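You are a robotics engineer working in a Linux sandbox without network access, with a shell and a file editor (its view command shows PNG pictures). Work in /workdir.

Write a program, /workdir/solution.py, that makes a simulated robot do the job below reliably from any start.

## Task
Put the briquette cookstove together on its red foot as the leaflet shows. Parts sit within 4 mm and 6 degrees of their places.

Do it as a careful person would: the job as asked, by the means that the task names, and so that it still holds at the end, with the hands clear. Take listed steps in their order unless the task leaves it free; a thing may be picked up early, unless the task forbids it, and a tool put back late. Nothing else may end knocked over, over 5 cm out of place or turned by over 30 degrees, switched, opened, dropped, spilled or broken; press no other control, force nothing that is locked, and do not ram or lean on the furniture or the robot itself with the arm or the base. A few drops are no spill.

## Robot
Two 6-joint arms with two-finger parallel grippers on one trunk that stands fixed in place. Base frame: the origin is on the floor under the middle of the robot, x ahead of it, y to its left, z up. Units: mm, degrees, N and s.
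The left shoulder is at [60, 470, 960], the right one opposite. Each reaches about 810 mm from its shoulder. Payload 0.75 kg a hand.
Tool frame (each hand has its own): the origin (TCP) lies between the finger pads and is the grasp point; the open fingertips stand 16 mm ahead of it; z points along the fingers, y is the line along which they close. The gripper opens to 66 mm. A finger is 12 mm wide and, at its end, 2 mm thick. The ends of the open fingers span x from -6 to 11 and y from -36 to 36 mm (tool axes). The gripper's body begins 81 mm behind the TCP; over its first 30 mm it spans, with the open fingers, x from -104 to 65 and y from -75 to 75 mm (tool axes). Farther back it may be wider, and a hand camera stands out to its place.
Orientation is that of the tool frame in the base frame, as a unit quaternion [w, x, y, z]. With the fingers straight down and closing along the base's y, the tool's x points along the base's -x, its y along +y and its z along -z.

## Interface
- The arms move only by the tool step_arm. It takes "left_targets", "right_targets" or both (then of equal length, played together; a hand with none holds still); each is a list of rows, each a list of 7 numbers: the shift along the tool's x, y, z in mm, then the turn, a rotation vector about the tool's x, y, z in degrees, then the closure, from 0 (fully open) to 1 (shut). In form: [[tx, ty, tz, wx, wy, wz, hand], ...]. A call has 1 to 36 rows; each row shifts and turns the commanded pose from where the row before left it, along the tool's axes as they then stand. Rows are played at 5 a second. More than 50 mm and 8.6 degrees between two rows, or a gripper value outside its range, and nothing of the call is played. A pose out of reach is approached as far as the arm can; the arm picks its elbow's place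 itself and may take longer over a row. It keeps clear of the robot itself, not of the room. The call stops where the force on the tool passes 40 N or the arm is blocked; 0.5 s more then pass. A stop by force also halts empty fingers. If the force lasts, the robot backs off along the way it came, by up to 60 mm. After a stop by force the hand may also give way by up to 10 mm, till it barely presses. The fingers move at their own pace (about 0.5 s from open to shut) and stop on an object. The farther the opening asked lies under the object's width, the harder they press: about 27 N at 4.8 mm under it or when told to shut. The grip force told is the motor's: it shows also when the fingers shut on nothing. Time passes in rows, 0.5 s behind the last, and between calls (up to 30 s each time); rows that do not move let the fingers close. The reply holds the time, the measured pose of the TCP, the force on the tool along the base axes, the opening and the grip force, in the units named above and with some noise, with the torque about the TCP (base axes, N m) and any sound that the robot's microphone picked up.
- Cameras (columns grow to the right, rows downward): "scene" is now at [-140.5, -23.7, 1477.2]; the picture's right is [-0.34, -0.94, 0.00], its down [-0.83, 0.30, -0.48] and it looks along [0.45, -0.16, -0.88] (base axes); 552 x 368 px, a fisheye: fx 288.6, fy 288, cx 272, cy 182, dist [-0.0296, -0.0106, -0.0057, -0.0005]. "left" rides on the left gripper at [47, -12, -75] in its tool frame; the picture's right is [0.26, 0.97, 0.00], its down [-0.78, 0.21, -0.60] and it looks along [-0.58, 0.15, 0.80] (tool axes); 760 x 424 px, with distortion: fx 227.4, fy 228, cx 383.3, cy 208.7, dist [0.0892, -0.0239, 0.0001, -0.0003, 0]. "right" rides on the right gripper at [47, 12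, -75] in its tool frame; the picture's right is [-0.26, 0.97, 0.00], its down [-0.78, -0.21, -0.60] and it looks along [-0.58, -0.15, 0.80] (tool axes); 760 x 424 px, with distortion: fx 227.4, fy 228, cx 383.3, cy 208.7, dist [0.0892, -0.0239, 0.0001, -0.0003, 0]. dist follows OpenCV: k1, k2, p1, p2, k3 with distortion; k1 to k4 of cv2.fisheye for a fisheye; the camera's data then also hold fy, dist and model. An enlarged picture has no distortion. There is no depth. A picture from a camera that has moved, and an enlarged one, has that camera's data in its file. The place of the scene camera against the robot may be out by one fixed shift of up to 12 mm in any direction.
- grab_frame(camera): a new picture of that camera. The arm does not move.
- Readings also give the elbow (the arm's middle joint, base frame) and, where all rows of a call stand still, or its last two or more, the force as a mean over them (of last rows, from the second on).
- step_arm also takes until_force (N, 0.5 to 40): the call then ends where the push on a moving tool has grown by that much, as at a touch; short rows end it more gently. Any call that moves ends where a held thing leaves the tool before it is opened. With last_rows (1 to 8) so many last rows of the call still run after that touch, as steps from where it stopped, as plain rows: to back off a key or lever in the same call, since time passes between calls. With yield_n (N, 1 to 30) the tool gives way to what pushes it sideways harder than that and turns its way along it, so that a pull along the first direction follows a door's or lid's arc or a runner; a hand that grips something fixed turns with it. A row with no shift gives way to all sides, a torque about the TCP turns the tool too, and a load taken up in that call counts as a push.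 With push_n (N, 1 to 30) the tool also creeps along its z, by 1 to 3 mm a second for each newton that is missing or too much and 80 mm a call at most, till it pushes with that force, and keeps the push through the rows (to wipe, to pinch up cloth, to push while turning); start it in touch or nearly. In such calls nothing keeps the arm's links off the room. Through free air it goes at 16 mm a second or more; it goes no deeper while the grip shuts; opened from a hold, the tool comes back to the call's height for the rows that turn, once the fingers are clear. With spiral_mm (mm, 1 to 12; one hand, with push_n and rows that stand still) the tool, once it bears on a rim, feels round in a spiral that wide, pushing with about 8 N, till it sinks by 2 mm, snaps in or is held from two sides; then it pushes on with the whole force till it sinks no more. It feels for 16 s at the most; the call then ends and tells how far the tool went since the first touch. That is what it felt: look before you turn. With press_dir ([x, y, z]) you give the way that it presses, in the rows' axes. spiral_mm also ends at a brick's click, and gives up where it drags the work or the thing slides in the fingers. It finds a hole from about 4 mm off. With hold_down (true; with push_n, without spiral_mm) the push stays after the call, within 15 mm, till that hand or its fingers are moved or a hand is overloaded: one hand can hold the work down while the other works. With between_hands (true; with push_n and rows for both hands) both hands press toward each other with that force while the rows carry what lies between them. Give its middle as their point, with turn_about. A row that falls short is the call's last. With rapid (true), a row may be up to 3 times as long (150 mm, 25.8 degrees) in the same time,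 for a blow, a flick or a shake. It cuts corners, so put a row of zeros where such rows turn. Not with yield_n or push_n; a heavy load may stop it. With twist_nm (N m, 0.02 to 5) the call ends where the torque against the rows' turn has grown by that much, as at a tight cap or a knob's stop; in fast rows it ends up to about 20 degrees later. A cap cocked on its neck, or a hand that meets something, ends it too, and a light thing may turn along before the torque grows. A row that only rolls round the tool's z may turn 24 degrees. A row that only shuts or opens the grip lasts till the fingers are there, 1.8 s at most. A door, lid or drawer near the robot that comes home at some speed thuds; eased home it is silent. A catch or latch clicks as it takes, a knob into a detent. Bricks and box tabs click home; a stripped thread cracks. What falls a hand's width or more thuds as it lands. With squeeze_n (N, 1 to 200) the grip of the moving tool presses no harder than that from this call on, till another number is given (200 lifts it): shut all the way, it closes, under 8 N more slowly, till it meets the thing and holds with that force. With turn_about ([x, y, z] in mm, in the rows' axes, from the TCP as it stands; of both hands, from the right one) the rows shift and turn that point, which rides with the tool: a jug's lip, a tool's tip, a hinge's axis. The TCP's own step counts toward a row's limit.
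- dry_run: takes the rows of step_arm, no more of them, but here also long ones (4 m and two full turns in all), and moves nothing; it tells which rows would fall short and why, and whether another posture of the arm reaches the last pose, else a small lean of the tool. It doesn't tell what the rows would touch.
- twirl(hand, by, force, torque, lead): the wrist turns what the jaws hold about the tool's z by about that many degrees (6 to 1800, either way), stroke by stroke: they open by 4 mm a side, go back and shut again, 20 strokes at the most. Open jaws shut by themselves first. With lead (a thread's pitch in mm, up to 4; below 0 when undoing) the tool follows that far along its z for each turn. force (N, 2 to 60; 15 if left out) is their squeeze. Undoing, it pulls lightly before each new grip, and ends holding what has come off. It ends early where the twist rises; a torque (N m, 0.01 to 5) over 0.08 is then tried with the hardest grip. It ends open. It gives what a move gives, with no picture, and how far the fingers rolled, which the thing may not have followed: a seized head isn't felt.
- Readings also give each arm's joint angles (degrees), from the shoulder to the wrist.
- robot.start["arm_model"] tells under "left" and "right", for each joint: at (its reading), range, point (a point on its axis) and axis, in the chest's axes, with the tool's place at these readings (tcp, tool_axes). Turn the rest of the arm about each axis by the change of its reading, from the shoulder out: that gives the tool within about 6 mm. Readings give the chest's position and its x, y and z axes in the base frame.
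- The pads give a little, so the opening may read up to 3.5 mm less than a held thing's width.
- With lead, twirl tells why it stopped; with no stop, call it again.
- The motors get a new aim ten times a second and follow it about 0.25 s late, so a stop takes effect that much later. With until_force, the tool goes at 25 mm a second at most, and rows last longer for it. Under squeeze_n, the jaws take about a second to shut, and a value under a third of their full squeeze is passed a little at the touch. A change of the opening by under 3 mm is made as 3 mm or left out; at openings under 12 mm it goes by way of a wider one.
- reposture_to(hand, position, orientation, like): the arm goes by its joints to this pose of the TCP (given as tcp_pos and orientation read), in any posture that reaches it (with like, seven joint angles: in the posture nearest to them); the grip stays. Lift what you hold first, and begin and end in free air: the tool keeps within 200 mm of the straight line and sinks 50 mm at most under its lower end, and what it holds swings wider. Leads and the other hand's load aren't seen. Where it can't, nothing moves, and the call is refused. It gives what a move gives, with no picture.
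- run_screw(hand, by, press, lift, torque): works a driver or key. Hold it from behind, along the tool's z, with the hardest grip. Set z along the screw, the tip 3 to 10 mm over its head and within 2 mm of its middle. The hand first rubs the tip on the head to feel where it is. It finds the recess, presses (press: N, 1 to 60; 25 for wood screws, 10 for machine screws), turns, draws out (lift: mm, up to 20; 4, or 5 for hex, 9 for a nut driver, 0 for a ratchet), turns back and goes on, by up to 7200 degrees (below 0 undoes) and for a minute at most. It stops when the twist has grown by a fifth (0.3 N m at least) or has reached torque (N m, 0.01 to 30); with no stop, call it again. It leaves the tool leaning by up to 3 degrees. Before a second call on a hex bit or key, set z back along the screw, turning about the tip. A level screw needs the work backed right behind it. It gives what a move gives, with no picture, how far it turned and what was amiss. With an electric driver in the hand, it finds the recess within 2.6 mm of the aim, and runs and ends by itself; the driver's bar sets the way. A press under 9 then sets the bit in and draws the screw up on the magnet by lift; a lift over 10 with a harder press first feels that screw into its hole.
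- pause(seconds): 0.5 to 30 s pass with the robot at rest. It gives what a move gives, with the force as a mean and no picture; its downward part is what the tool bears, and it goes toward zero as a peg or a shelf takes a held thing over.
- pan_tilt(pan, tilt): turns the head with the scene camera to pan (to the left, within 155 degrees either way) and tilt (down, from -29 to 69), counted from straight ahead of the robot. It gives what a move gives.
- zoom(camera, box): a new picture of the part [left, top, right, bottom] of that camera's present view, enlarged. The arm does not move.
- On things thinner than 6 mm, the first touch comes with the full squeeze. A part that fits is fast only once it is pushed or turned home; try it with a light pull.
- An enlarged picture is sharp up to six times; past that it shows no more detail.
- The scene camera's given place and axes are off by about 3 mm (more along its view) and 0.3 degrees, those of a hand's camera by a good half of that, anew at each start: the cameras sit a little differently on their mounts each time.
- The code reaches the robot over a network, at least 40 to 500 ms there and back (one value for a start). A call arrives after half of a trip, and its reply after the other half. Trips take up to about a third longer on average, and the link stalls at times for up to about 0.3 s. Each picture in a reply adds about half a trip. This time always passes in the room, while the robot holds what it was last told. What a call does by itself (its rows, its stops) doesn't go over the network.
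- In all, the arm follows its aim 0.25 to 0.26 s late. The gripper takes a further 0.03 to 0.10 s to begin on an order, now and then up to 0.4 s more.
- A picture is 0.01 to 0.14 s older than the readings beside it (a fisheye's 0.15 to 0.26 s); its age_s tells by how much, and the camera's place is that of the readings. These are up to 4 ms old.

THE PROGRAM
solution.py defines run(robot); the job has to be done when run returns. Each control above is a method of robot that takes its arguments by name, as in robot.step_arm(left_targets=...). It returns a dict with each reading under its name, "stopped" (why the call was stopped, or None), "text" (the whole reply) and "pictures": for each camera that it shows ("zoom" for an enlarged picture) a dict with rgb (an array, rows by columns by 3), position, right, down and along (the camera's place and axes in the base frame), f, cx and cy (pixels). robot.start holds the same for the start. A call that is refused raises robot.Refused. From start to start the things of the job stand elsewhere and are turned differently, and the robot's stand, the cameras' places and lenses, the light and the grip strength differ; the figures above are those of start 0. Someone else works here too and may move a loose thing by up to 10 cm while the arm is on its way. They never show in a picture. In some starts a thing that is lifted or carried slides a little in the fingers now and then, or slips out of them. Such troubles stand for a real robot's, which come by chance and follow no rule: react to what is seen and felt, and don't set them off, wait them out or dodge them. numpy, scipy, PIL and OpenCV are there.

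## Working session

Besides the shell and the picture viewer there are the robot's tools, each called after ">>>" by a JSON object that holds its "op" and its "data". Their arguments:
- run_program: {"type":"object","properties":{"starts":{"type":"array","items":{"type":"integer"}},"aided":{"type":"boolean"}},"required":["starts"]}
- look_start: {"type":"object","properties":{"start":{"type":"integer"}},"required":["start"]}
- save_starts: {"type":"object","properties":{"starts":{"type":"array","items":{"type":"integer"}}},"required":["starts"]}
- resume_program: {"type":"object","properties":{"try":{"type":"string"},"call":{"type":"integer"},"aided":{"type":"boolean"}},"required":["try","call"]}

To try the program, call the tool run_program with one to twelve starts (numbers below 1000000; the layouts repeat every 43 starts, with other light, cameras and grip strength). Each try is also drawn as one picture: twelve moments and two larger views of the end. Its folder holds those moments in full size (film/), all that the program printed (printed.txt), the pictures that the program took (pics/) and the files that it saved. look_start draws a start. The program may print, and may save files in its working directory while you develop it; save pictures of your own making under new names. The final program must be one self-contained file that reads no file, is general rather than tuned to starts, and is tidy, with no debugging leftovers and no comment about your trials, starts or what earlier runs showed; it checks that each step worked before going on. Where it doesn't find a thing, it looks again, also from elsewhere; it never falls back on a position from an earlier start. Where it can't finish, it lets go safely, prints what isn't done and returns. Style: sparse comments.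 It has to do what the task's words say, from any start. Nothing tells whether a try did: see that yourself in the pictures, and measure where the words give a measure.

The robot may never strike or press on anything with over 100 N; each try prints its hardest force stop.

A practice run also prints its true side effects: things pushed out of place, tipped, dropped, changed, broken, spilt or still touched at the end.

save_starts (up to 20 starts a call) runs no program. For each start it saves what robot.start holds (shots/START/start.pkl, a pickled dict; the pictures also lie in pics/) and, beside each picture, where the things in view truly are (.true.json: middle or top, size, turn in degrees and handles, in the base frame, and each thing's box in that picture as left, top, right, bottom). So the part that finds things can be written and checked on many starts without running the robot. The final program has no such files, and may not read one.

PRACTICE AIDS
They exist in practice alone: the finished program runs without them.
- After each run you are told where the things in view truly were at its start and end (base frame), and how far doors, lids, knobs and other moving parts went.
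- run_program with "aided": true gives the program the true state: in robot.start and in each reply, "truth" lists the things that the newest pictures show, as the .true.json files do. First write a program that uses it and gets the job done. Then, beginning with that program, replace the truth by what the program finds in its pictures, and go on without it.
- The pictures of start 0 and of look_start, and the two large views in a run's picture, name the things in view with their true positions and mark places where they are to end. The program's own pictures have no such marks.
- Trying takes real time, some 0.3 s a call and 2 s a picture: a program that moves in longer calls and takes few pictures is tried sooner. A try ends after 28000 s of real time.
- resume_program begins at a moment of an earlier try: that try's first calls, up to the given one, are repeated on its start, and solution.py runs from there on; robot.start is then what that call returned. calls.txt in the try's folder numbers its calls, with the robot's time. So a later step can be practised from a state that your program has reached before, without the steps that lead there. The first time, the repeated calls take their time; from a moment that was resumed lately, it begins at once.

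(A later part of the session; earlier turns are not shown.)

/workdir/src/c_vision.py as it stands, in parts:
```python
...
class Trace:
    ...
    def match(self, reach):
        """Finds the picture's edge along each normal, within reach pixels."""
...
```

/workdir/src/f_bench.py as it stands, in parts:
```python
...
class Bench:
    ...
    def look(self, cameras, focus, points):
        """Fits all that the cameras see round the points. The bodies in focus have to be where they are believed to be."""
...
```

```bash
cd /workdir && cat dev/hook.py dev/load.py dev/ls.py dev/pl3.py dev/t1.py mk.sh; head -120 runs/022_start27/log.txt | cut -c1-220
```

```text
# ---- development hooks
import time, pickle, traceback
from PIL import Image
np.set_printoptions(suppress=True, linewidth=200, precision=1)
LOG = dict(n=0, calls=0, clock=0, t0=time.time())
def note(*a):
    with open('log.txt', 'a') as f:
        print('%3d %4.0f' % (LOG['calls'], LOG['clock']), *[round(float(x), 2) if isinstance(x, (float, np.floating)) else x for x in a], file=f)
def _draw(view, traces):
    im = np.ascontiguousarray((255 * (view.pic['rgb'] / 255.) ** .7).astype(np.uint8))
    for t in traces:
        if t.view is not view: continue
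        t.confirmed(.9)
        for p, o, s, ol in zip(t.uv, t.offset, t.strength, t.outline):
            good = abs(o) < max(1.2, .9 * t.scale) and s > .15
            c = ((0, 255, 0) if ol else (0, 200, 255)) if good else ((255, 0, 0) if ol else (255, 0, 255))
            cv2.circle(im, tuple(np.round(p * 16).astype(int)), 14, c, -1, cv2.LINE_AA, 4)
    return im[::-1, ::-1] if view.size[0] == 760 else im
_fit = Bench.fit
def _logged_fit(self, views, focus, *a, **k):
    before = [[inv(v.camera.world()) @ b.world() for v in views] for b in focus]
    doubt = [round(float(self.doubt(focus[0], v.camera)), 1) for v in views]
    t0 = time.process_time()
    f = _fit(self, views, focus, *a, **k)
    keep = self.belief.state(); self.belief.restore(f.after)
    LOG['n'] += 1; LOG['views'] = views
    ims = [_draw(v, f.traces) for v in views]; H = max(i.shape[0] for i in ims)
    Image.fromarray(np.hstack([np.pad(i, ((0, H - i.shape[0]), (0, 0), (0, 0))) for i in ims])).save('look%03d.jpg' % LOG['n'], quality=88)
    txt = ''
    for b, T0 in zip(focus, before):
        for v, T in zip(views, T0):
            g, n = np.sum([(0, 0)] + [((t.confirmed(.9) & t.outline).sum(), t.outline.sum()) for t in f.traces if t.body is b and t.view is v], 0); s = g / max(n, 1); d = unscrew(inv(T) @ inv(v.camera.world()) @ b.world())
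            txt += '|%s %.2f/%d d%.1f,%.1f' % (v.camera.name[0], s, n, norm(d[:3]), norm(d[3:]))
    note('   look%03d' % LOG['n'], '+'.join(b.name for b in focus), doubt, txt, 'all %.2f' % f.support()[0], 'firm', ' '.join('%.2f' % f.firmness(b) for b in focus))
    self.belief.restore(keep)
    return f
Bench.fit = _logged_fit
_play = Arm.play
PLAYS = []
def _logged_play(self, way, *a, **k):
    q0, h0, lag = self.q.copy(), self.heading.copy(), self.lag.copy()
    out = _play(self, way, *a, **k)
    PLAYS.append((self.name, LOG['calls'], q0, h0, lag, way[-1], self.heading.copy(), self.q.copy(), True, self.force))
    return out
Arm.play = _logged_play
class _Robot:
    def __init__(s, r): s._r = r; s.start = r.start; s.Refused = r.Refused
    def __getattr__(s, k):
        def call(**kw):
            out = getattr(s._r, k)(**kw); LOG['calls'] += 1; LOG['clock'] = out.get('clock', LOG['clock'])
            if out.get('stopped'): note('STOPPED', out['stopped'])
            extra = [l for l in out.get('text', '').split('\n') if l.split(':')[0] not in out and k == 'step_arm']
            if extra and extra != LOG.get('extra'): note('TEXT', extra)
            if k == 'step_arm': LOG['extra'] = extra
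            return out
        return call
_init = Bench.__init__
def _keep(self, robot):
    LOG['job'] = self; _init(self, robot)
Bench.__init__ = _keep
import io, os, gzip
class _Pick(pickle.Pickler):
    def persistent_id(s, o):
        if isinstance(o, _Robot): return ('robot',)
        if isinstance(o, type) and globals().get(o.__name__) is o and o.__module__ == Node.__module__: return ('class', o.__name__)
        if isinstance(o, Grip): return ('grip', tuple(o))
View.__getstate__ = lambda s: dict(pic=s.pic, camera=s.camera)
View.__setstate__ = lambda s, d: s.__init__(d['pic'], d['camera'])
def snapshot(tag, **objects):
    try:
        with gzip.open('snap%04d_%s.pkl' % (LOG['calls'], tag), 'wb', 1) as f: _Pick(f).dump(dict(job=LOG['job'], **objects))
    except Exception as e: note('no snapshot', repr(e))
def restore(path, robot=None):
    class U(pickle.Unpickler):
        def persistent_load(s, p): return robot if p[0] == 'robot' else globals()[p[1]] if p[0] == 'class' else Grip(*p[1])
    return U(gzip.open(path)).load()
_note = note
def note(*a):
    _note(*a)
    if a[0] == 'TROUBLE': snapshot('trouble', views=LOG.get('views'))
    if a[0] == 'released': snapshot('released', views=LOG.get('views'))
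_run = run
def run(robot):
    try:
        _run(_Robot(robot))
    except Exception:
        note(traceback.format_exc()); print('EXC', traceback.format_exc().strip().split('\n')[-1])
    job = LOG['job']; pickle.dump(PLAYS, open('plays.pkl', 'wb'))
    for a in job.arms: note(a.name, a.error, unscrew(inv(a.mount) @ a.camera.T), a.lag)
    for p in job.parts: note(p.name, unscrew(p.world()))
    note('real', time.time() - LOG['t0'], 'cpu', time.process_time())
import os, glob, sys
os.makedirs('/tmp/w', exist_ok=True); os.chdir('/tmp/w')
__name__ = '<run_path>'
for f in sorted(glob.glob('/workdir/src/[a-y]_*.py')) + ['/workdir/dev/hook.py']:
    exec(compile(open(f).read(), f, 'exec'))
def fresh(path):
    """A snapshot, with the present shapes."""
    s = restore(path); job = s['job']; LOG['job'] = job
    for n in job.belief.items:
        if isinstance(n, Node) and n.name in SHAPES and n.shape: n.shape = SHAPES[n.name]
    job.shapes = SHAPES; job.leaflet.shape.margin = 0
    for a in job.arms: a.shapes = make_finger(1), make_finger(-1), make_palm(a.side), make_link(FORE, 38), make_link(UPPER, 38)
    return s
SHAPES = make_shapes()
def sheet(ims, path='/workdir/pics/a.png', W=1520):
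    rows, cur = [], []
    for i in ims:
        if cur and sum(c.shape[1] for c in cur) + i.shape[1] > W: rows.append(cur); cur = []
        cur.append(i)
    rows.append(cur); out = []
    for r in rows:
        H = max(i.shape[0] for i in r); a = np.hstack([np.pad(i, ((0, H - i.shape[0]), (0, 0), (0, 0))) for i in r]); out.append(np.pad(a, ((0, 0), (0, max(W - a.shape[1], 0)), (0, 0))))
    Image.fromarray(np.vstack(out)).save(path)
import json
def pictures(run, upto, count):
    """The last pictures of a run, as the program got them."""
    files = sorted(glob.glob('/workdir/runs/%s/pics/*.png' % run), key=lambda f: int(os.path.basename(f).split('_')[0]))
    files = [f for f in files if int(os.path.basename(f).split('_')[0]) <= upto][-count:]
    return [dict(json.load(open(f[:-3] + 'json')), rgb=np.array(Image.open(f).convert('RGB')), file=f) for f in files]
def render(view, solids, step=2):
    """The model's materials over a zoomed picture."""
    u, v = np.meshgrid(np.arange(0, view.size[0], step), np.arange(0, view.size[1], step)); C = view.camera.world()
    rays = unit(np.stack([(u - view.pic['cx']) / view.f, (v - view.pic['cy']) / view.f, np.ones_like(u)], -1)).reshape(-1, 3) @ C[:3, :3].T
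    m = first_hit(solids, C[:3, 3], rays, 0)[1].reshape(u.shape)
    col = np.array([(128,128,128),(0,0,255),(255,0,0),(200,150,50),(255,128,128),(255,255,0),(0,255,255),(255,0,255)])[m]
    im = (.75 * 255 * (view.pic['rgb'] / 255.) ** .6 + .25 * cv2.resize(col.astype(np.uint8), tuple(view.size), interpolation=0)).astype(np.uint8)
    return im[::-1, ::-1] if view.size[0] == 760 else im
import sys,numpy as np,cv2,os
from PIL import Image
run=sys.argv[1]; S=float(os.environ.get('S',.66))
ims=[np.array(Image.open(f'/workdir/runs/{run}/look{int(n):03d}.jpg' if n.isdigit() else f'/workdir/runs/{run}/{n}').convert('RGB')) for n in sys.argv[2:]]
W=max(1520,max(i.shape[1] for i in ims)); rows=[]; cur=[]
for i in ims:
    if sum(c.shape[1] for c in cur)+i.shape[1]>W: rows.append(cur); cur=[]
    cur.append(i)
rows.append(cur); out=[]
for r in rows:
    H=max(i.shape[0] for i in r); a=np.hstack([np.pad(i,((0,H-i.shape[0]),(0,0),(0,0))) for i in r]); out.append(np.pad(a,((0,0),(0,W-a.shape[1]),(0,0))))
Image.fromarray(cv2.resize(np.vstack(out),None,fx=S,fy=S,interpolation=cv2.INTER_AREA)).save('/workdir/pics/a.png')
exec(open('/workdir/dev/load.py').read())
run, a, b = sys.argv[1], int(sys.argv[2]), int(sys.argv[3])
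job = restore(sorted(glob.glob('/workdir/runs/%s/snap*' % run))[-1])['job']
np.set_printoptions(precision=1)
for name, call, q0, h0, lag, goal, h, q, _, force in pickle.load(open('/workdir/runs/%s/plays.pkl' % run, 'rb')):
    if a <= call <= b:
        arm = job.left if name == 'left' else job.right
        p0, pg, p = (arm.model(x)[:3, 3] for x in (q0, goal, q))
        print(name[0], call, 'from', p0, 'want', pg - p0, 'got', p - p0, 'lag', lag, 'qerr', q - goal, 'F', force, 'q', q.round())

def _run(robot):
    job = restore('/workdir/runs/016_start7/snap0659_trouble.pkl', robot)['job']; LOG['job'] = job
    job.site, job.tries = job.foot.T[:2, 3], Counter()
    for a in job.arms: a.taken = a.held.T if a.held else None
    job.recover()
    try:
        job.work()
    except (Trouble, robot.Refused) as error:
        print('Stopped, as %s. Not done: %s.' % (error, ', '.join(job.steps_left())))
    job.withdraw()
#!/bin/bash
cd /workdir; cat src/[a-y]_*.py > solution.py
[ "$1" = final ] || cat dev/hook.py $@ >> solution.py
python -c "import ast;ast.parse(open('/workdir/solution.py').read())"
 10   12 find foot [608.4 -34.4 740.    0.    0.   73.9] 0.95 286
 11   12 find grate [606.7 195.1 740.    0.   -0.   23.7] 1.0 134
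 12   12 find ring [ 616.1 -417.2  740.    -0.     0.   -15.1] 0.78 161
 13   12 find ring [ 616.  -417.3  740.     0.     0.   104.9] 0.77 162
 14   12 find ring [ 615.4 -417.   740.     0.    -0.   104.9] 0.78 162
 15   12 find block [442.8 247.1 740.   -0.    0.   21.8] 1.0 119
 16   12 find holder [ 451.  -341.5  740.     0.     0.   161.8] 1.0 111
 17   12 find liner [603.6 388.9 740.   -0.   -0.   -0. ] 0.99 163
 18   12 find jacket [ 719.3 -252.2  740.     0.    -0.     0. ] 0.89 287
 19   12 find cup [454.7 473.5 740.    0.    0.    0. ] 0.92 283
 19   12 site [461. -20.] from [607.9 -33.8] edge 376.0
 22   12 tow -0.44 right [-30.1  52.1   0. ] tilt 27.0
 24   33 gauge right True [ 0.3  1.4  1.1  0.   0.1 -0. ] [3.9 3.2 4.9 1.9 2.1 1.4]
 25   33    look001 foot [34.8] |r 0.96/232 d16.7,2.7 all 0.94 firm 0.91
 27   36    look002 foot [1.7] |r 0.95/214 d0.5,0.1 all 0.96 firm 0.83
 30   40 at grip [-0.4 -0.3 -1.1]
 34   44    look003 foot [8.6, 8.5] |r 0.89/148 d1.1,0.3|s 0.90/153 d2.8,0.2 all 0.90 firm 0.75
 34   44    towed [603.9 -35.3] 72.59 [0.4 0.3 0.6] 21.8 [18.5  9.3 -6.8] [ 0.7 -1.1  0.3 -0.3 -0.1  0.2]
 37   47    look004 foot [8.4, 8.4] |r 0.93/148 d1.7,0.5|s 0.95/147 d2.1,0.5 all 0.94 firm 0.80
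 37   47    towed [599.3 -35.2] 71.29 [0.2 0.3 0.7] 21.8 [18.1  6.6 -6.6] [ 1.1 -1.3  0.6 -0.  -0.2 -0.4]
 40   50    look005 foot [8.4, 8.4] |r 0.86/146 d3.6,2.0|s 0.96/142 d4.0,2.0 all 0.92 firm 0.69
 40   50    towed [588.8 -33.1] 69.41 [0.2 0.4 0.4] 21.8 [17.4  5.4 -6.6] [ 1.1 -1.2  0.4  0.2 -0.2 -0.7]
 43   52    look006 foot [8.4, 8.4] |r 0.88/146 d1.9,0.5|s 0.96/136 d2.0,0.5 all 0.93 firm 0.75
 43   52    towed [579.5 -31. ] 66.92 [0.2 0.4 0.5] 21.8 [18.5  6.8 -6.2] [ 1.2 -1.4  0.8  0.4 -0.6 -0.7]
 46   56    look007 foot [8.4, 8.4] |r 0.87/144 d1.6,0.0|s 0.95/131 d1.9,0.1 all 0.92 firm 0.67
 46   56    towed [568.1 -28.8] 64.07 [0.2 0.4 0.3] 21.8 [17.8  6.8 -8.5] [ 1.1 -1.4  0.6  0.5 -0.5 -0.8]
 49   59    look008 foot [8.4, 8.4] |r 0.86/139 d0.9,0.8|s 0.94/124 d0.9,0.8 all 0.90 firm 0.69
 49   59    towed [556.9 -27.1] 61.23 [0.2 0.4 0.1] 21.8 [16.7  8.7 -8.5] [ 1.1 -1.4  0.5  0.2 -0.3 -0.5]
 52   62    look009 foot [8.4, 8.4] |r 0.89/139 d0.6,1.5|s 0.97/116 d0.7,1.4 all 0.93 firm 0.70
 52   62    towed [545.1 -26.1] 58.52 [ 0.2  0.3 -0.2] 21.8 [15.5  8.5 -9. ] [ 1.  -1.3  0.3  0.1 -0.2 -0.1]
 55   66    look010 foot [8.4, 8.4] |r 0.88/139 d0.6,1.8|s 0.99/109 d0.6,1.8 all 0.93 firm 0.71
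 55   66    towed [533.8 -25.6] 56.15 [ 0.1  0.4 -0.6] 21.8 [15.   7.6 -7.8] [ 0.9 -1.3  0.2  0.2 -0.1 -0.2]
 58   69    look011 foot [8.4, 8.4] |r 0.85/140 d0.7,1.5|s 1.00/101 d0.7,1.5 all 0.92 firm 0.65
 58   69    towed [524.3 -25.2] 54.53 [ 0.1  0.4 -0.9] 21.8 [15.4  8.1 -9.1] [ 1.  -1.3  0.3  0.1 -0.2  0.2]
 61   72    look012 foot [8.4, 8.4] |r 0.87/142 d0.8,1.8|s 0.99/97 d0.9,1.8 all 0.92 firm 0.67
 61   72    towed [514.9 -24.3] 52.9 [-0.   0.3 -1.3] 21.8 [ 10.9   4.3 -10.2] [ 1.  -1.3  0.4  0.4 -0.3 -0.2]
 64   75    look013 foot [8.4, 8.4] |r 0.88/141 d0.5,1.5|s 0.99/93 d0.6,1.5 all 0.93 firm 0.63
 64   75    towed [504.8 -23.2] 51.94 [ 0.1  0.4 -1.8] 21.8 [14.8  7.8 -8.4] [ 1.  -1.2  0.4  0.3 -0.3  0.1]
 67   78    look014 foot [8.4, 8.4] |r 0.88/144 d0.7,1.3|s 0.99/87 d0.8,1.3 all 0.93 firm 0.65
 67   78    towed [495.8 -22.5] 51.38 [ 0.1  0.3 -2.1] 21.8 [14.5  7.8 -8.8] [ 1.  -1.1  0.2  0.4 -0.1  0.1]
 70   81    look015 foot [8.4, 8.4] |r 0.89/143 d0.3,1.0|s 0.99/86 d0.5,1.0 all 0.93 firm 0.67
 70   81    towed [486.7 -21.1] 51.24 [ 0.   0.3 -2.4] 21.8 [14.3  8.2 -8.3] [ 1.1 -1.   0.4 -0.1 -0.4  1. ]
 73   83    look016 foot [8.4, 8.4] |r 0.87/144 d0.5,1.2|s 0.99/81 d0.6,1.2 all 0.92 firm 0.66
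 73   83    towed [478.3 -20. ] 51.09 [-0.   0.3 -2.8] 21.8 [13.7  8.4 -7. ] [ 1.2 -1.   0.7  0.1 -0.8  0.7]
 76   86    look017 foot [8.4, 8.4] |r 0.87/147 d0.4,1.1|s 0.99/78 d0.4,1.0 all 0.93 firm 0.70
 76   86    towed [469.3 -19. ] 51.71 [ 0.   0.3 -3.1] 21.8 [13.1  6.9 -6.1] [ 1.1 -0.8  0.6  0.4 -0.7  0.3]
 79   89    look018 foot [8.4, 8.4] |r 0.90/142 d0.8,1.8|s 1.00/76 d0.8,1.8 all 0.95 firm 0.71
 79   89    towed [460.7 -18.5] 52.9 [ 0.3  0.3 -3.4] 21.8 [13.3  8.  -5.1] [ 1.  -0.7  0.6  0.6 -0.4 -0.1]
 84   96    look019 foot [6.1, 5.9] |r 0.97/228 d0.7,0.1|s 1.00/102 d0.3,0.3 all 0.98 firm 0.91
 87   96 plan left cup 2.43 width 58 low 8 tilt 18.0
 89  105 gauge left True [ 0.6 -1.9 -1.3  0.2 -0.   0.1] [3.9 3.2 4.9 1.8 2.1 1.3]
 90  105    look020 cup [25.0] |l 0.71/296 d19.3,6.9 all 0.71 firm 0.26
 90  105    look021 cup [25.9] |l 0.68/298 d19.9,6.3 all 0.68 firm 0.37
 93  109    look022 cup [3.2] |l 0.92/311 d4.0,5.8 all 0.92 firm 0.75
 96  114 at grip [0.  0.4 0.3]
 99  117    look023 cup [5.2] |l 0.95/310 d1.4,1.0 all 0.95 firm 0.73
 99  117 held [ 0.2  1.3  0.3 -0.8 -0.7  0.1] 56.6
106  142    look024 cup+foot [1.8, 9.9] |l 0.96/310 d0.4,0.9|r 0.38/235 d2.2,1.3|l 0.10/126 d1.9,0.4|r 0.90/171 d0.6,0.1 all 0.65 firm 0.37 0.12
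106  142    look025 foot [13.5, 10.3] |l 0.10/127 d0.5,0.7|r 0.91/169 d0.7,0.1 all 0.54 firm 0.09
106  142    look026 cup+foot [14.2, 14.4] |l 0.85/310 d2.7,2.6|r 0.39/238 d1.7,4.8|l 0.07/124 d1.0,2.4|r 0.91/171 d0.0,0.0 all 0.62 firm 0.37 0.10
106  142    look027 cup+foot [15.3, 15.5] |l 0.86/309 d9.8,2.8|r 0.40/245 d8.4,6.2|l 0.09/125 d1.9,3.8|r 0.91/165 d0.0,0.0 all 0.63 firm 0.33 0.10
106  142    look028 cup+foot [16.5, 16.7] |l 0.64/305 d14.8,5.7|r 0.37/237 d13.1,6.6|l 0.09/133 d1.8,1.6|r 0.93/139 d0.2,0.0 all 0.52 firm 0.32 0.09
106  142    look029 cup+foot [13.4, 13.6] |l 0.85/309 d8.1,2.2|r 0.43/231 d7.4,2.9|l 0.06/127 d0.6,1.0|r 0.91/173 d0.1,0.1 all 0.62 firm 0.38 0.07
109  142 align [ 2.5  7.6 26.4] 1.3
115  155    look030 cup+foot [1.8, 2.7] |l 0.95/310 d0.0,0.2|r 0.39/238 d1.1,0.4|l 0.06/121 d1.0,0.3|r 0.80/127 d0.1,0.0 all 0.61 firm 0.41 0.08
115  155    look031 foot [8.5, 9.6] |l 0.07/121 d1.6,0.5|r 0.80/129 d0.2,0.1 all 0.48 firm 0.10
115  155    look032 cup+foot [14.2, 14.4] |l 0.95/310 d1.6,0.9|r 0.41/237 d0.9,1.4|l 0.07/119 d0.4,0.5|r 0.80/129 d0.0,0.0 all 0.63 firm 0.44 0.09
115  155    look033 cup+foot [15.3, 15.5] |l 0.95/310 d9.2,1.1|r 0.41/238 d8.3,2.3|l 0.04/118 d1.0,1.5|r 0.80/128 d0.0,0.0 all 0.63 firm 0.44 0.08
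115  155    look034 cup+foot [16.5, 16.7] |l 0.34/271 d7.8,11.5|r 0.57/243 d8.2,10.9|l 0.09/126 d0.7,0.6|r 0.83/126 d0.0,0.0 all 0.47 firm 0.29 0.11
115  155    look035 cup+foot [13.4, 13.6] |l 0.95/310 d8.8,0.9|r 0.50/233 d6.1,3.4|l 0.07/125 d3.6,2.9|r 0.77/135 d0.0,0.0 all 0.63 firm 0.53 0.10
115  155 TROUBLE the foot is not seen where it should be
117  162    look036 cup [1.8] |l 0.94/310 d0.1,0.2 all 0.69 firm 0.78
117  162    look037 cup [14.2] |l 0.94/310 d1.7,0.9 all 0.70 firm 0.78
117  162    look038 cup [15.3] |l 0.94/310 d9.1,1.0 all 0.70 firm 0.79
117  162    look039 cup [16.5] |l 0.94/310 d18.0,0.9 all 0.69 firm 0.79
117  162    look040 cup [13.4] |l 0.94/310 d9.1,0.9 all 0.69 firm 0.78
120  162 held [ 0.2  1.6  0.   0.3 -0.8  0.2] 56.6
132  199    look041 cup+foot [1.8, 4.7] |l 0.94/310 d0.1,0.1|r 0.35/293 d5.0,0.6|l 0.12/115 d3.5,0.5|r 0.89/174 d1.8,0.2 all 0.67 firm 0.41 0.12
132  199    look042 foot [11.4, 12.5] |l 0.15/117 d1.9,0.4|r 0.89/179 d1.8,0.2 all 0.70 firm 0.12
132  199    look043 cup+foot [14.2, 14.4] |l 0.94/310 d1.7,0.9|r 0.33/292 d1.7,1.0|l 0.15/117 d0.3,0.2|r 0.89/178 d0.0,0.0 all 0.66 firm 0.38 0.12
132  199    look044 cup+foot [15.3, 15.4] |l 0.94/309 d9.1,1.3|r 0.34/290 d8.6,1.3|l 0.14/117 d0.4,0.4|r 0.89/177 d0.0,0.0 all 0.67 firm 0.39 0.12
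132  199    look045 cup+foot [16.5, 16.7] |l 0.58/302 d15.7,13.3|r 0.46/241 d14.8,14.3|l 0.12/121 d1.3,1.6|r 0.90/163 d0.1,0.0 all 0.59 firm 0.27 0.12
132  199    look046 cup+foot [13.4, 13.5] |l 0.94/310 d9.2,1.0|r 0.34/292 d9.7,1.1|l 0.12/116 d0.5,0.4|r 0.89/177 d0.0,0.0 all 0.67 firm 0.39 0.11
132  199 align [-6.7 -0.6 22.4] 0.92
136  207    look047 cup+foot [1.8, 2.6] |l 0.95/310 d0.1,0.1|r 0.38/293 d0.9,0.2|l 0.13/116 d0.8,0.2|r 0.82/156 d0.1,0.0 all 0.63 firm 0.39 0.12
136  207    look048 foot [8.3, 9.5] |l 0.14/113 d2.2,0.9|r 0.82/158 d0.1,0.0 all 0.58 firm 0.12
136  207    look049 cup+foot [14.2, 14.3] |l 0.94/310 d1.7,1.0|r 0.32/287 d1.7,1.2|l 0.15/113 d0.4,0.4|r 0.82/158 d0.0,0.0 all 0.62 firm 0.34 0.13
136  207    look050 cup+foot [15.3, 15.4] |l 0.94/309 d9.1,1.1|r 0.35/289 d8.7,1.6|l 0.15/115 d0.4,0.5|r 0.82/159 d0.0,0.0 all 0.63 firm 0.33 0.14
136  207    look051 cup+foot [16.5, 16.6] |l 0.43/251 d1.0,1.1|r 0.29/248 d1.4,1.0|l 0.15/109 d0.8,0.5|r 0.82/146 d0.0,0.0 all 0.45 firm 0.18 0.14
136  207    look052 cup+foot [13.4, 13.5] |l 0.94/309 d9.2,1.3|r 0.34/288 d9.5,1.4|l 0.14/115 d0.3,0.3|r 0.82/159 d0.0,0.0 all 0.62 firm 0.33 0.13
136  207 TROUBLE the foot is not seen where it should be
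138  214    look053 cup [1.8] |l 0.95/310 d0.0,0.0 all 0.70 firm 0.79
138  214    look054 cup [14.2] |l 0.95/310 d1.7,1.0 all 0.71 firm 0.81
138  214    look055 cup [15.3] |l 0.95/310 d9.1,1.3 all 0.72 firm 0.79
138  214    look056 cup [16.5] |l 0.94/309 d18.0,1.3 all 0.70 firm 0.75
138  214    look057 cup [13.4] |l 0.94/309 d9.2,1.2 all 0.70 firm 0.75
141  214 held [ 0.2  1.7 -0.   0.5 -0.8  0.1] 56.6
153  252    look058 cup+foot [1.9, 4.3] |l 0.95/310 d0.0,0.0|r 0.35/294 d2.1,0.3|l 0.14/114 d0.9,0.1|r 0.85/175 d1.4,0.1 all 0.66 firm 0.42 0.12
153  252    look059 foot [11.3, 12.5] |l 0.18/114 d5.3,0.6|r 0.87/175 d1.4,0.2 all 0.70 firm 0.14
153  252    look060 cup+foot [14.2, 14.3] |l 0.94/310 d1.8,1.0|r 0.36/298 d1.9,1.2|l 0.19/113 d0.4,0.4|r 0.87/175 d0.0,0.0 all 0.68 firm 0.40 0.16
153  252    look061 cup+foot [15.3, 15.4] |l 0.94/310 d9.0,2.1|r 0.36/298 d8.3,2.3|l 0.18/113 d0.8,0.8|r 0.88/171 d0.0,0.0 all 0.67 firm 0.38 0.15
153  252    look062 cup+foot [16.5, 16.6] |l 0.77/309 d17.0,4.5|r 0.42/284 d14.9,6.8|l 0.17/109 d2.6,2.5|r 0.90/162 d0.1,0.0 all 0.65 firm 0.39 0.15
153  252    look063 cup+foot [13.4, 13.5] |l 0.94/310 d9.3,2.1|r 0.36/299 d10.4,2.5|l 0.15/112 d1.2,1.2|r 0.89/170 d0.1,0.0 all 0.67 firm 0.39 0.13
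153  252 align [-9.4 -0.1 22.2] 1.39
158  261    look064 cup+foot [2.3, 3.1] |l 0.94/310 d0.1,0.3|r 0.31/301 d1.5,0.2|l 0.16/120 d1.4,0.1|r 0.88/154 d0.2,0.0 all 0.61 firm 0.35 0.11
158  261    look065 foot [8.2, 9.5] |l 0.16/119 d2.1,1.2|r 0.87/154 d0.2,0.0 all 0.59 firm 0.13
158  261    look066 cup+foot [14.2, 14.3] |l 0.95/310 d1.7,0.5|r 0.41/301 d3.1,2.4|l 0.13/120 d2.3,2.3|r 0.89/151 d0.0,0.0 all 0.65 firm 0.44 0.11
158  261    look067 cup+foot [15.3, 15.4] |l 0.94/310 d9.1,0.5|r 0.41/301 d7.7,2.2|l 0.13/120 d2.1,2.2|r 0.89/152 d0.1,0.0 all 0.65 firm 0.45 0.11
158  261    look068 cup+foot [16.5, 16.6] |l 0.35/251 d2.8,3.8|r 0.37/250 d3.3,4.3|l 0.15/136 d0.5,0.7|r 0.86/145 d0.0,0.0 all 0.44 firm 0.21 0.14
158  261    look069 cup+foot [13.4, 13.5] |l 0.94/310 d9.1,0.6|r 0.41/299 d10.9,2.7|l 0.13/120 d2.3,2.5|r 0.89/151 d0.0,0.0 all 0.65 firm 0.44 0.11
158  261 align [-0.   0.3 13.1] 0.21
164  271    look070 cup+foot [2.3, 3.0] |l 0.95/310 d0.3,1.7|r 0.31/290 d0.5,1.7|l 0.14/120 d0.7,0.0|r 0.77/129 d0.2,0.0 all 0.58 firm 0.43 0.13
164  271    look071 foot [8.1, 9.5] |l 0.13/118 d0.9,0.5|r 0.80/129 d0.3,0.0 all 0.48 firm 0.10
164  271    look072 cup+foot [14.2, 14.3] |l 0.96/310 d2.1,2.8|r 0.30/287 d2.3,2.9|l 0.14/118 d0.5,0.7|r 0.79/131 d0.0,0.0 all 0.59 firm 0.36 0.11
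164  271    look073 cup+foot [15.3, 15.4] |l 0.95/309 d9.3,3.2|r 0.29/283 d8.7,3.9|l 0.14/118 d0.9,1.2|r 0.80/132 d0.0,0.0 all 0.59 firm 0.32 0.10
164  271    look074 cup+foot [16.5, 16.6] |l 0.37/240 d1.2,3.7|r 0.39/242 d1.7,5.3|l 0.13/127 d1.2,1.9|r 0.79/128 d0.0,0.0 all 0.41 firm 0.23 0.12
164  271    look075 cup+foot [13.4, 13.5] |l 0.97/309 d9.2,2.9|r 0.31/282 d9.8,3.3|l 0.14/119 d0.8,1.1|r 0.79/131 d0.0,0.0 all 0.60 firm 0.37 0.10
164  271 TROUBLE the foot is not seen where it should be
166  277    look076 cup [2.3] |l 0.93/310 d0.3,0.7 all 0.69 firm 0.69
166  277    look077 cup [14.2] |l 0.95/310 d2.1,2.9 all 0.71 firm 0.81
```

```bash
cd /workdir && S=0.9 python dev/ls.py 022_start27 20 22 24 && tail -22 runs/022_start27/log.txt | cut -c1-200; ls runs/022_start27 | grep snap; grep -n "^left\| left \[\| right \[" runs/022_start*/log.txt | grep -v "plan\|gauge\|tow" | cut -c1-200
```

```text
    ~~~~~~~~~^^^^^^^^^^^^^^^^^^^^^^^^^^^^^^^^^^^^^^^^^^^^^^^^^^^^^^^^^^^^^^^^^^^^^^^^^^^^^^^^^^^^^^^^^^^^^^^^^^^
  File "solution.py", line 1089, in look
    raise Trouble('the %s is not seen where it should be' % fit.missed[0].name)
<run_path>.Trouble: the foot is not seen where it should be

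436  870 left [ 1.6  0.1 -0.3  0.  -1.5  0.7  4.9 10.2  2. ] [ 0.6 -2.4 -1.3 -0.2 -0.1  0.1] [-0.8 -0.1 -0.5  0.6  0.6 -1. ]
436  870 right [ 0.4 -0.  -0.3 -0.5 -2.5  1.5 -0.5  5.1  0.6] [ 0.3  1.5  0.7  0.   0.1 -0. ] [ 0.9  0.  -0.5 -1.   0.3  1. ]
436  870 foot [460.8 -17.9 740.   -0.   -0.   52.8]
436  870 grate [606.1 196.5 740.   -0.    0.   23.5]
436  870 ring [ 615.4 -417.9  740.     0.     0.   104.9]
436  870 block [443.3 248.5 740.    0.    0.   21.8]
436  870 pillar [461.4 203.4 746.   -0.4  -0.4  21.7]
436  870 pillar [443.6 248.3 746.   -0.4  -0.2  21.7]
436  870 pillar [425.4 293.3 746.   -0.2   0.1  21.7]
436  870 holder [ 451.  -343.5  740.     0.    -0.   161.9]
436  870 rest [ 465.9 -297.7  750.     0.4   -0.2  162. ]
436  870 rest [ 450.8 -343.4  750.    -0.6   -0.4  161.9]
436  870 rest [ 435.9 -389.2  750.    -0.5   -0.7  161.9]
436  870 liner [604.1 391.9 740.    0.    0.    0. ]
436  870 jacket [ 719.9 -253.7  740.    -0.     0.     0. ]
436  870 cup [ 277.6  591.6 1012.   -20.3  -10.  -163.7]
436  870 real 1093.57 cpu 181.12
snap0115_trouble.pkl
snap0136_trouble.pkl
snap0164_trouble.pkl
snap0194_trouble.pkl
snap0222_trouble.pkl
snap0251_trouble.pkl
snap0274_trouble.pkl
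snap0302_trouble.pkl
snap0328_trouble.pkl
snap0350_trouble.pkl
snap0400_trouble.pkl
snap0430_trouble.pkl
runs/022_start13/log.txt:372:645  871 left [ 0.2 -0.  -0.2 -0.1  1.8  4.6  6.7  6.3  0.2] [-1.6 -0.3  0.8  0.3 -0.3 -0.1] [-0.9  0.2 -0.6  0.9  0.4 -0.9]
runs/022_start13/log.txt:373:645  871 right [-1.  -0.1 -0.2  3.5  1.3 -2.5  8.5  1.6  1. ] [0.7 1.3 0.  0.1 0.1 0. ] [ 1.   0.9 -0.7 -0.8 -0.1  0.5]
runs/022_start17/log.txt:325:598  925 left [-0.4  0.5 -0.5  1.4 -0.5  0.9 15.1 -4.4  2.2] [ 0.4  4.1 -2.3  0.1  0.2  0.2] [-0.8  0.3 -1.1 -0.2  1.1 -0.3]
runs/022_start17/log.txt:326:598  925 right [ 0.9  0.1 -0.  -3.6  1.5  2.9 20.7 -3.9  2.7] [-1.2 -1.  -1.2 -0.2 -0.   0.1] [ 0.7  0.5 -0.  -0.8 -0.5  0.8]
runs/022_start20/log.txt:376:665  899 left [-0.3  0.   0.1  0.7  1.1  2.4 19.7  3.3  2.7] [ 2.   2.5  2.3  0.3 -0.1  0.1] [-0.5  0.1 -0.1  0.8 -0.  -0.8]
runs/022_start20/log.txt:377:665  899 right [-0.2 -0.1 -0.1  0.  -0.6 -2.9  9.6 -1.4  1.7] [-0.2 -0.2  1.9  0.1 -0.  -0.1] [ 0.8  0.1 -0.2 -0.9 -0.1  1. ]
runs/022_start21/log.txt:343:582  831 left [-0.4  0.2 -0.1  2.   0.6  4.9 14.   3.   3.3] [ 0.6 -2.   3.1  0.2 -0.1  0.1] [-1.1  0.3 -0.6  0.6  0.1 -0.8]
runs/022_start21/log.txt:344:582  831 right [-0.2  0.2  0.2  0.2  0.6  3.7 16.4 -1.9  4.9] [ 0.6  0.6 -1.6  0.  -0.2 -0.1] [ 0.6  0.3 -0.6 -0.4  0.6  0.4]
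runs/022_start22/log.txt:338:637  850 left [-1.7  0.6 -0.5  5.5 -0.6  3.5 13.4 -1.5  1.8] [-1.2  0.6  2.8  0.3  0.   0.1] [-0.9  0.1  0.1  0.8 -0.1 -1. ]
runs/022_start22/log.txt:339:637  850 right [ 0.1  0.1 -0.1 -1.1  2.9  2.1 22.4  0.9  3.5] [ 0.6 -0.6  1.9  0.1  0.1  0.1] [ 1.1 -0.3 -0.3 -1.2  0.2  1.2]
runs/022_start23/log.txt:321:601  815 left [ -0.7  -0.   -0.1   1.6  -3.6   0.3 -14.7   0.2   2.3] [ 1.  -1.1  0.1  0.2  0.1  0.1] [-0.5  0.1  0.2  0.3 -0.3 -0.5]
runs/022_start23/log.txt:322:601  815 right [ 1.   0.1  0.  -3.6 -2.   0.3 -9.1  2.   2. ] [ 0.8  0.2  3.3  0.2 -0.  -0.1] [ 1.2  0.6 -0.8 -1.  -0.   1.4]
runs/022_start24/log.txt:358:630  871 left [ 0.3 -0.  -0.3 -1.8  0.5  3.   7.9 -2.9  1.4] [ 1.4  0.6 -0.7  0.3 -0.2 -0.1] [-0.6 -0.5  0.2  0.9 -0.  -0.9]
runs/022_start24/log.txt:359:630  871 right [ -2.2  -0.1  -0.2   4.8   2.9  -2.5   8.8 -10.    2.9] [-0.4 -0.3  0.4  0.2  0.1 -0. ] [ 0.8 -0.  -0.8 -0.9  0.8  0.8]
runs/022_start25/log.txt:379:616  939 left [ 0.1  0.7 -0.7  1.  -0.4  0.3  4.6  5.8  3. ] [1.2 1.2 0.4 0.  0.1 0.1] [-0.5 -0.3  0.2  0.8 -0.1 -0.5]
runs/022_start25/log.txt:380:616  939 right [-0.9 -0.2 -0.   4.1 -0.8  1.4 11.1 -2.3  1.3] [ 0.3  0.1  0.8 -0.1  0.1  0.2] [ 0.7  0.3 -0.9 -0.8  0.7  0.8]
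runs/022_start26/log.txt:354:629  914 left [ 1.   0.   0.1 -2.1 -0.   2.7 11.7  8.9  3.6] [2.9 0.4 1.2 0.1 0.  0.1] [-0.7 -0.2 -0.5  0.9  0.8 -0.8]
runs/022_start26/log.txt:355:629  914 right [-1.  -0.1  0.4  3.3  0.8  1.2 18.5  0.2  3.7] [ 0.9 -0.7  3.2  0.3  0.  -0. ] [ 0.8  0.1 -0.6 -1.   0.5  0.9]
runs/022_start27/log.txt:378:436  870 left [ 1.6  0.1 -0.3  0.  -1.5  0.7  4.9 10.2  2. ] [ 0.6 -2.4 -1.3 -0.2 -0.1  0.1] [-0.8 -0.1 -0.5  0.6  0.6 -1. ]
runs/022_start27/log.txt:379:436  870 right [ 0.4 -0.  -0.3 -0.5 -2.5  1.5 -0.5  5.1  0.6] [ 0.3  1.5  0.7  0.   0.1 -0. ] [ 0.9  0.  -0.5 -1.   0.3  1. ]
runs/022_start3/log.txt:373:696  926 left [-1.9  0.4 -0.4  5.6 -1.8 -1.4  9.2  4.2  1.7] [-1.4 -1.5 -1.7  0.3  0.2  0.2] [-0.4 -0.2 -0.1  0.6  0.3 -0.3]
runs/022_start3/log.txt:374:696  926 right [-0.   0.  -0.3 -0.8  0.8 -2.  12.6  3.7  1.6] [-1.   0.3 -1.3  0.2  0.   0. ] [ 0.9  0.1 -0.1 -1.3 -0.2  0.8]
runs/022_start8/log.txt:313:581  926 left [-1.5  0.2 -0.4  5.2 -1.9  2.1 -6.8 -5.1  0.4] [ 1.6  2.4 -1.4 -0.   0.2 -0. ] [-0.6 -0.5 -0.2  0.7  0.3 -0.9]
runs/022_start8/log.txt:314:581  926 right [-1.4 -0.5  0.2  4.8  1.5  0.4  6.  -7.1  2.2] [-0.2 -0.  -2.9  0.1  0.3  0. ] [ 1.3 -0.3 -0.4 -1.3  0.4  1.4]
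```

View /workdir/pics/a.png

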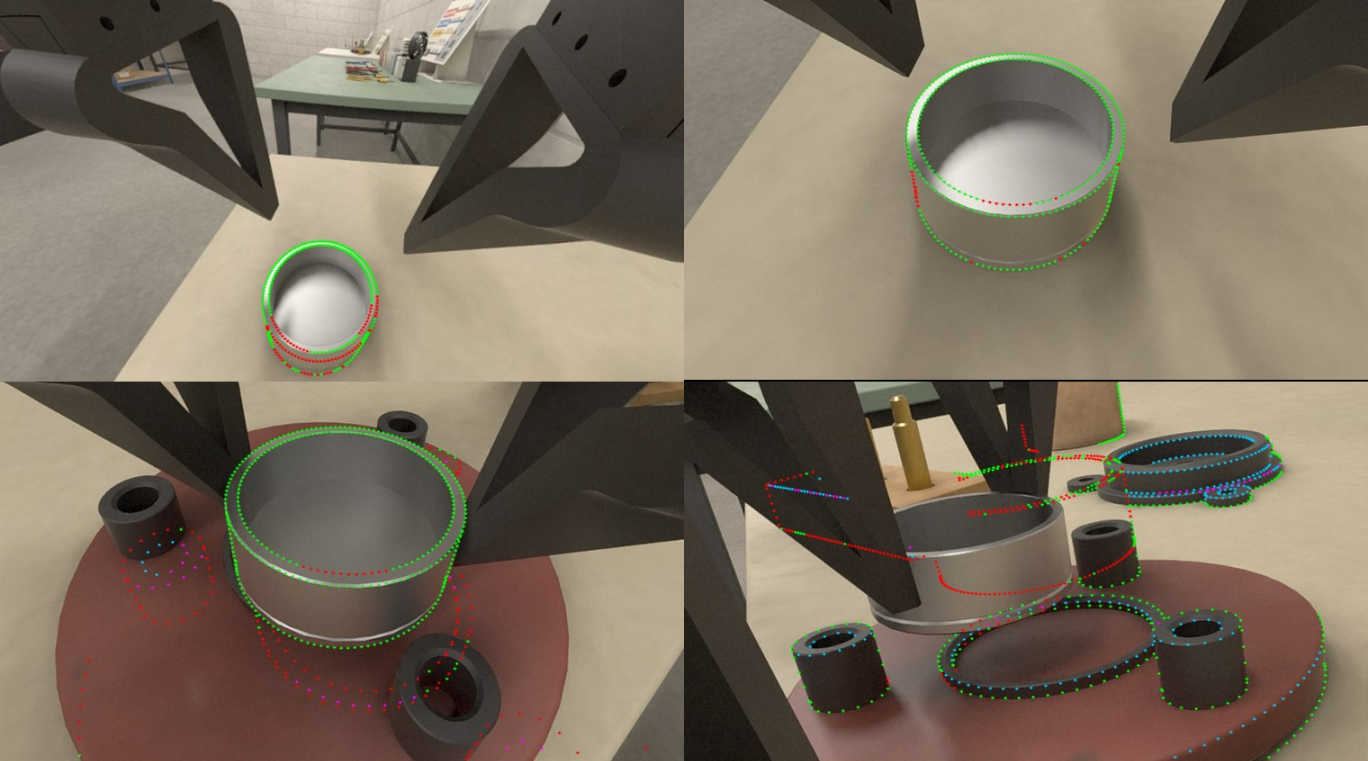

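```bash
cd /workdir && cat > dev/lk.py <<'E'
import re,glob,sys,numpy as np
from collections import defaultdict
run=sys.argv[1]
for f in sorted(glob.glob(f'/workdir/runs/{run}_start*/log.txt')):
    groups=defaultdict(list)
    for l in open(f):
        m=re.match(r'\s*(\d+)\s+\d+\s+look(\d+) (\S+) \[(.*?)\] (.*) all (\S+) firm (.*)',l)
        if m: groups[int(m[1])].append((m[2],m[3],m[4],re.findall(r'\|(\w) ([\d.]+)/(\d+) d([\d.]+),([\d.]+)',m[5]),float(m[6]),[float(x) for x in m[7].split()],l))
    n=0
    for call,g in groups.items():
        def merit(e):
            nb=len(e[1].split('+')); v=np.array([[float(x[1]),int(x[2])] for x in e[3]]).reshape(nb,-1,2)
            sup=(v[...,0]*v[...,1]).sum(1)/np.maximum(v[...,1].sum(1),1)
            return (min(s-.8*max(.6-fm,0) for s,fm in zip(sup,e[5]))+e[4])/2
        full=[e for e in g if e[1]==g[0][1]]
        b=max(full,key=merit); n+=1
        worst=min([float(x[1]) for x in b[3] if int(x[2])>=25] or [1])
        if merit(b)<float(sys.argv[2]) or worst<.55: print(f.split('/')[3],len(g),'m%.2f'%merit(b),b[6].rstrip()[:170])
    print(f.split('/')[3],n,'looks')
E
python dev/lk.py 022 0.75 | grep -v start27 | head -90
```

```text
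022_start13 119 looks
022_start17 113 looks
022_start20 2 m0.01 423  528    look095 jacket [6.7] |r 0.09/114 d1.9,0.0 all 0.40 firm 0.01
022_start20 132 looks
022_start21 107 looks
022_start22 117 looks
022_start23 1 m0.94 438  587    look095 ring+jacket [1.5, 3.8] |r 0.97/120 d0.1,0.1|l 0.98/128 d1.9,0.4|r 0.46/28 d1.2,0.3|l 0.99/214 d2.0,0.2 all 0.96 firm 0.93 0.63
022_start23 110 looks
022_start24 122 looks
022_start25 6 m0.63 493  735    look119 rest+ring [14.5, 14.5] |r 0.97/93 d9.0,0.2|l 0.99/156 d9.0,0.3|r 0.74/46 d0.0,0.1|l 0.57/72 d0.1,0.1 all 0.87 firm 0.92 0.29
022_start25 6 m0.66 496  742    look122 rest+ring [15.7, 15.7] |r 0.89/93 d0.4,0.3|l 1.00/150 d0.4,0.4|r 0.71/45 d0.2,0.1|l 0.64/64 d0.1,0.1 all 0.87 firm 0.85 0.33
022_start25 6 m0.74 503  754    look130 rest+ring [18.4, 18.4] |r 0.96/93 d17.8,0.4|l 0.97/149 d18.2,0.6|r 0.76/45 d0.3,0.1|l 0.72/71 d0.1,0.1 all 0.89 firm 0.92 0.41
022_start25 6 m0.68 506  762    look132 rest+ring [5.5, 5.6] |r 0.96/93 d0.4,0.6|l 0.97/145 d0.8,0.6|r 0.75/44 d0.4,0.1|l 0.63/70 d0.4,0.1 all 0.88 firm 0.91 0.35
022_start25 6 m0.71 511  771    look140 rest+ring [15.7, 15.7] |r 0.91/93 d0.2,0.2|l 0.99/140 d0.2,0.3|r 0.78/46 d0.1,0.1|l 0.68/81 d0.1,0.1 all 0.87 firm 0.87 0.40
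022_start25 6 m0.70 516  780    look144 rest+ring [1.2, 1.6] |r 0.89/93 d0.2,0.2|l 0.99/147 d0.5,0.2|r 0.76/45 d0.4,0.1|l 0.64/64 d0.0,0.1 all 0.87 firm 0.84 0.40
022_start25 110 looks
022_start26 2 m0.74  24   34    look001 cup [29.6] |l 0.80/273 d17.4,2.1 all 0.77 firm 0.48
022_start26 126 looks
022_start3 2 m0.74 420  527    look087 liner [9.8] |l 0.79/120 d2.4,0.2 all 0.79 firm 0.47
022_start3 130 looks
022_start8 101 looks
```

```bash
cd /workdir && ls runs/022_start27 | grep -v look | head -30; ls runs/022_start27/pics | sed -n 45,62p; sed -n 84,94p runs/022_start27/calls.txt | cut -c1-400; cat runs/022_start27/pics/$(ls runs/022_start27/pics | grep left.json | sed -n 3p)
```

```text
calls.txt
film
film.png
log.txt
pics
plays.pkl
printed.txt
snap0115_trouble.pkl
snap0136_trouble.pkl
snap0164_trouble.pkl
snap0194_trouble.pkl
snap0222_trouble.pkl
snap0251_trouble.pkl
snap0274_trouble.pkl
snap0302_trouble.pkl
snap0328_trouble.pkl
snap0350_trouble.pkl
snap0400_trouble.pkl
snap0430_trouble.pkl
solution.py
029_right.json
029_right.png
031_zoom.json
031_zoom.png
039_zoom.json
039_zoom.png
040_zoom.json
040_zoom.png
042_zoom.json
042_zoom.png
043_zoom.json
043_zoom.png
046_zoom.json
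046_zoom.png
047_zoom.json
047_zoom.png
049_zoom.json
049_zoom.png
84 96.9 s zoom
85 97.4 s zoom
86 97.8 s zoom
87 98.2 s zoom
88 104.7 s step_arm
89 105.0 s grab_frame
90 105.4 s grab_frame
91 107.6 s step_arm
92 109.0 s step_arm
93 109.2 s zoom
94 111.1 s step_arm
{"position": [445.9, 398.8, 864.4], "right": [-0.9976, 0.0199, -0.0669], "down": [-0.0423, 0.5903, 0.806], "along": [0.0555, 0.8068, -0.5881], "f": 227.4, "cx": 383.3, "cy": 208.7, "fy": 228.0, "dist": [0.0892, -0.0239, 0.0001, -0.0003, 0], "model": "radial", "age_s": 0.065}
```

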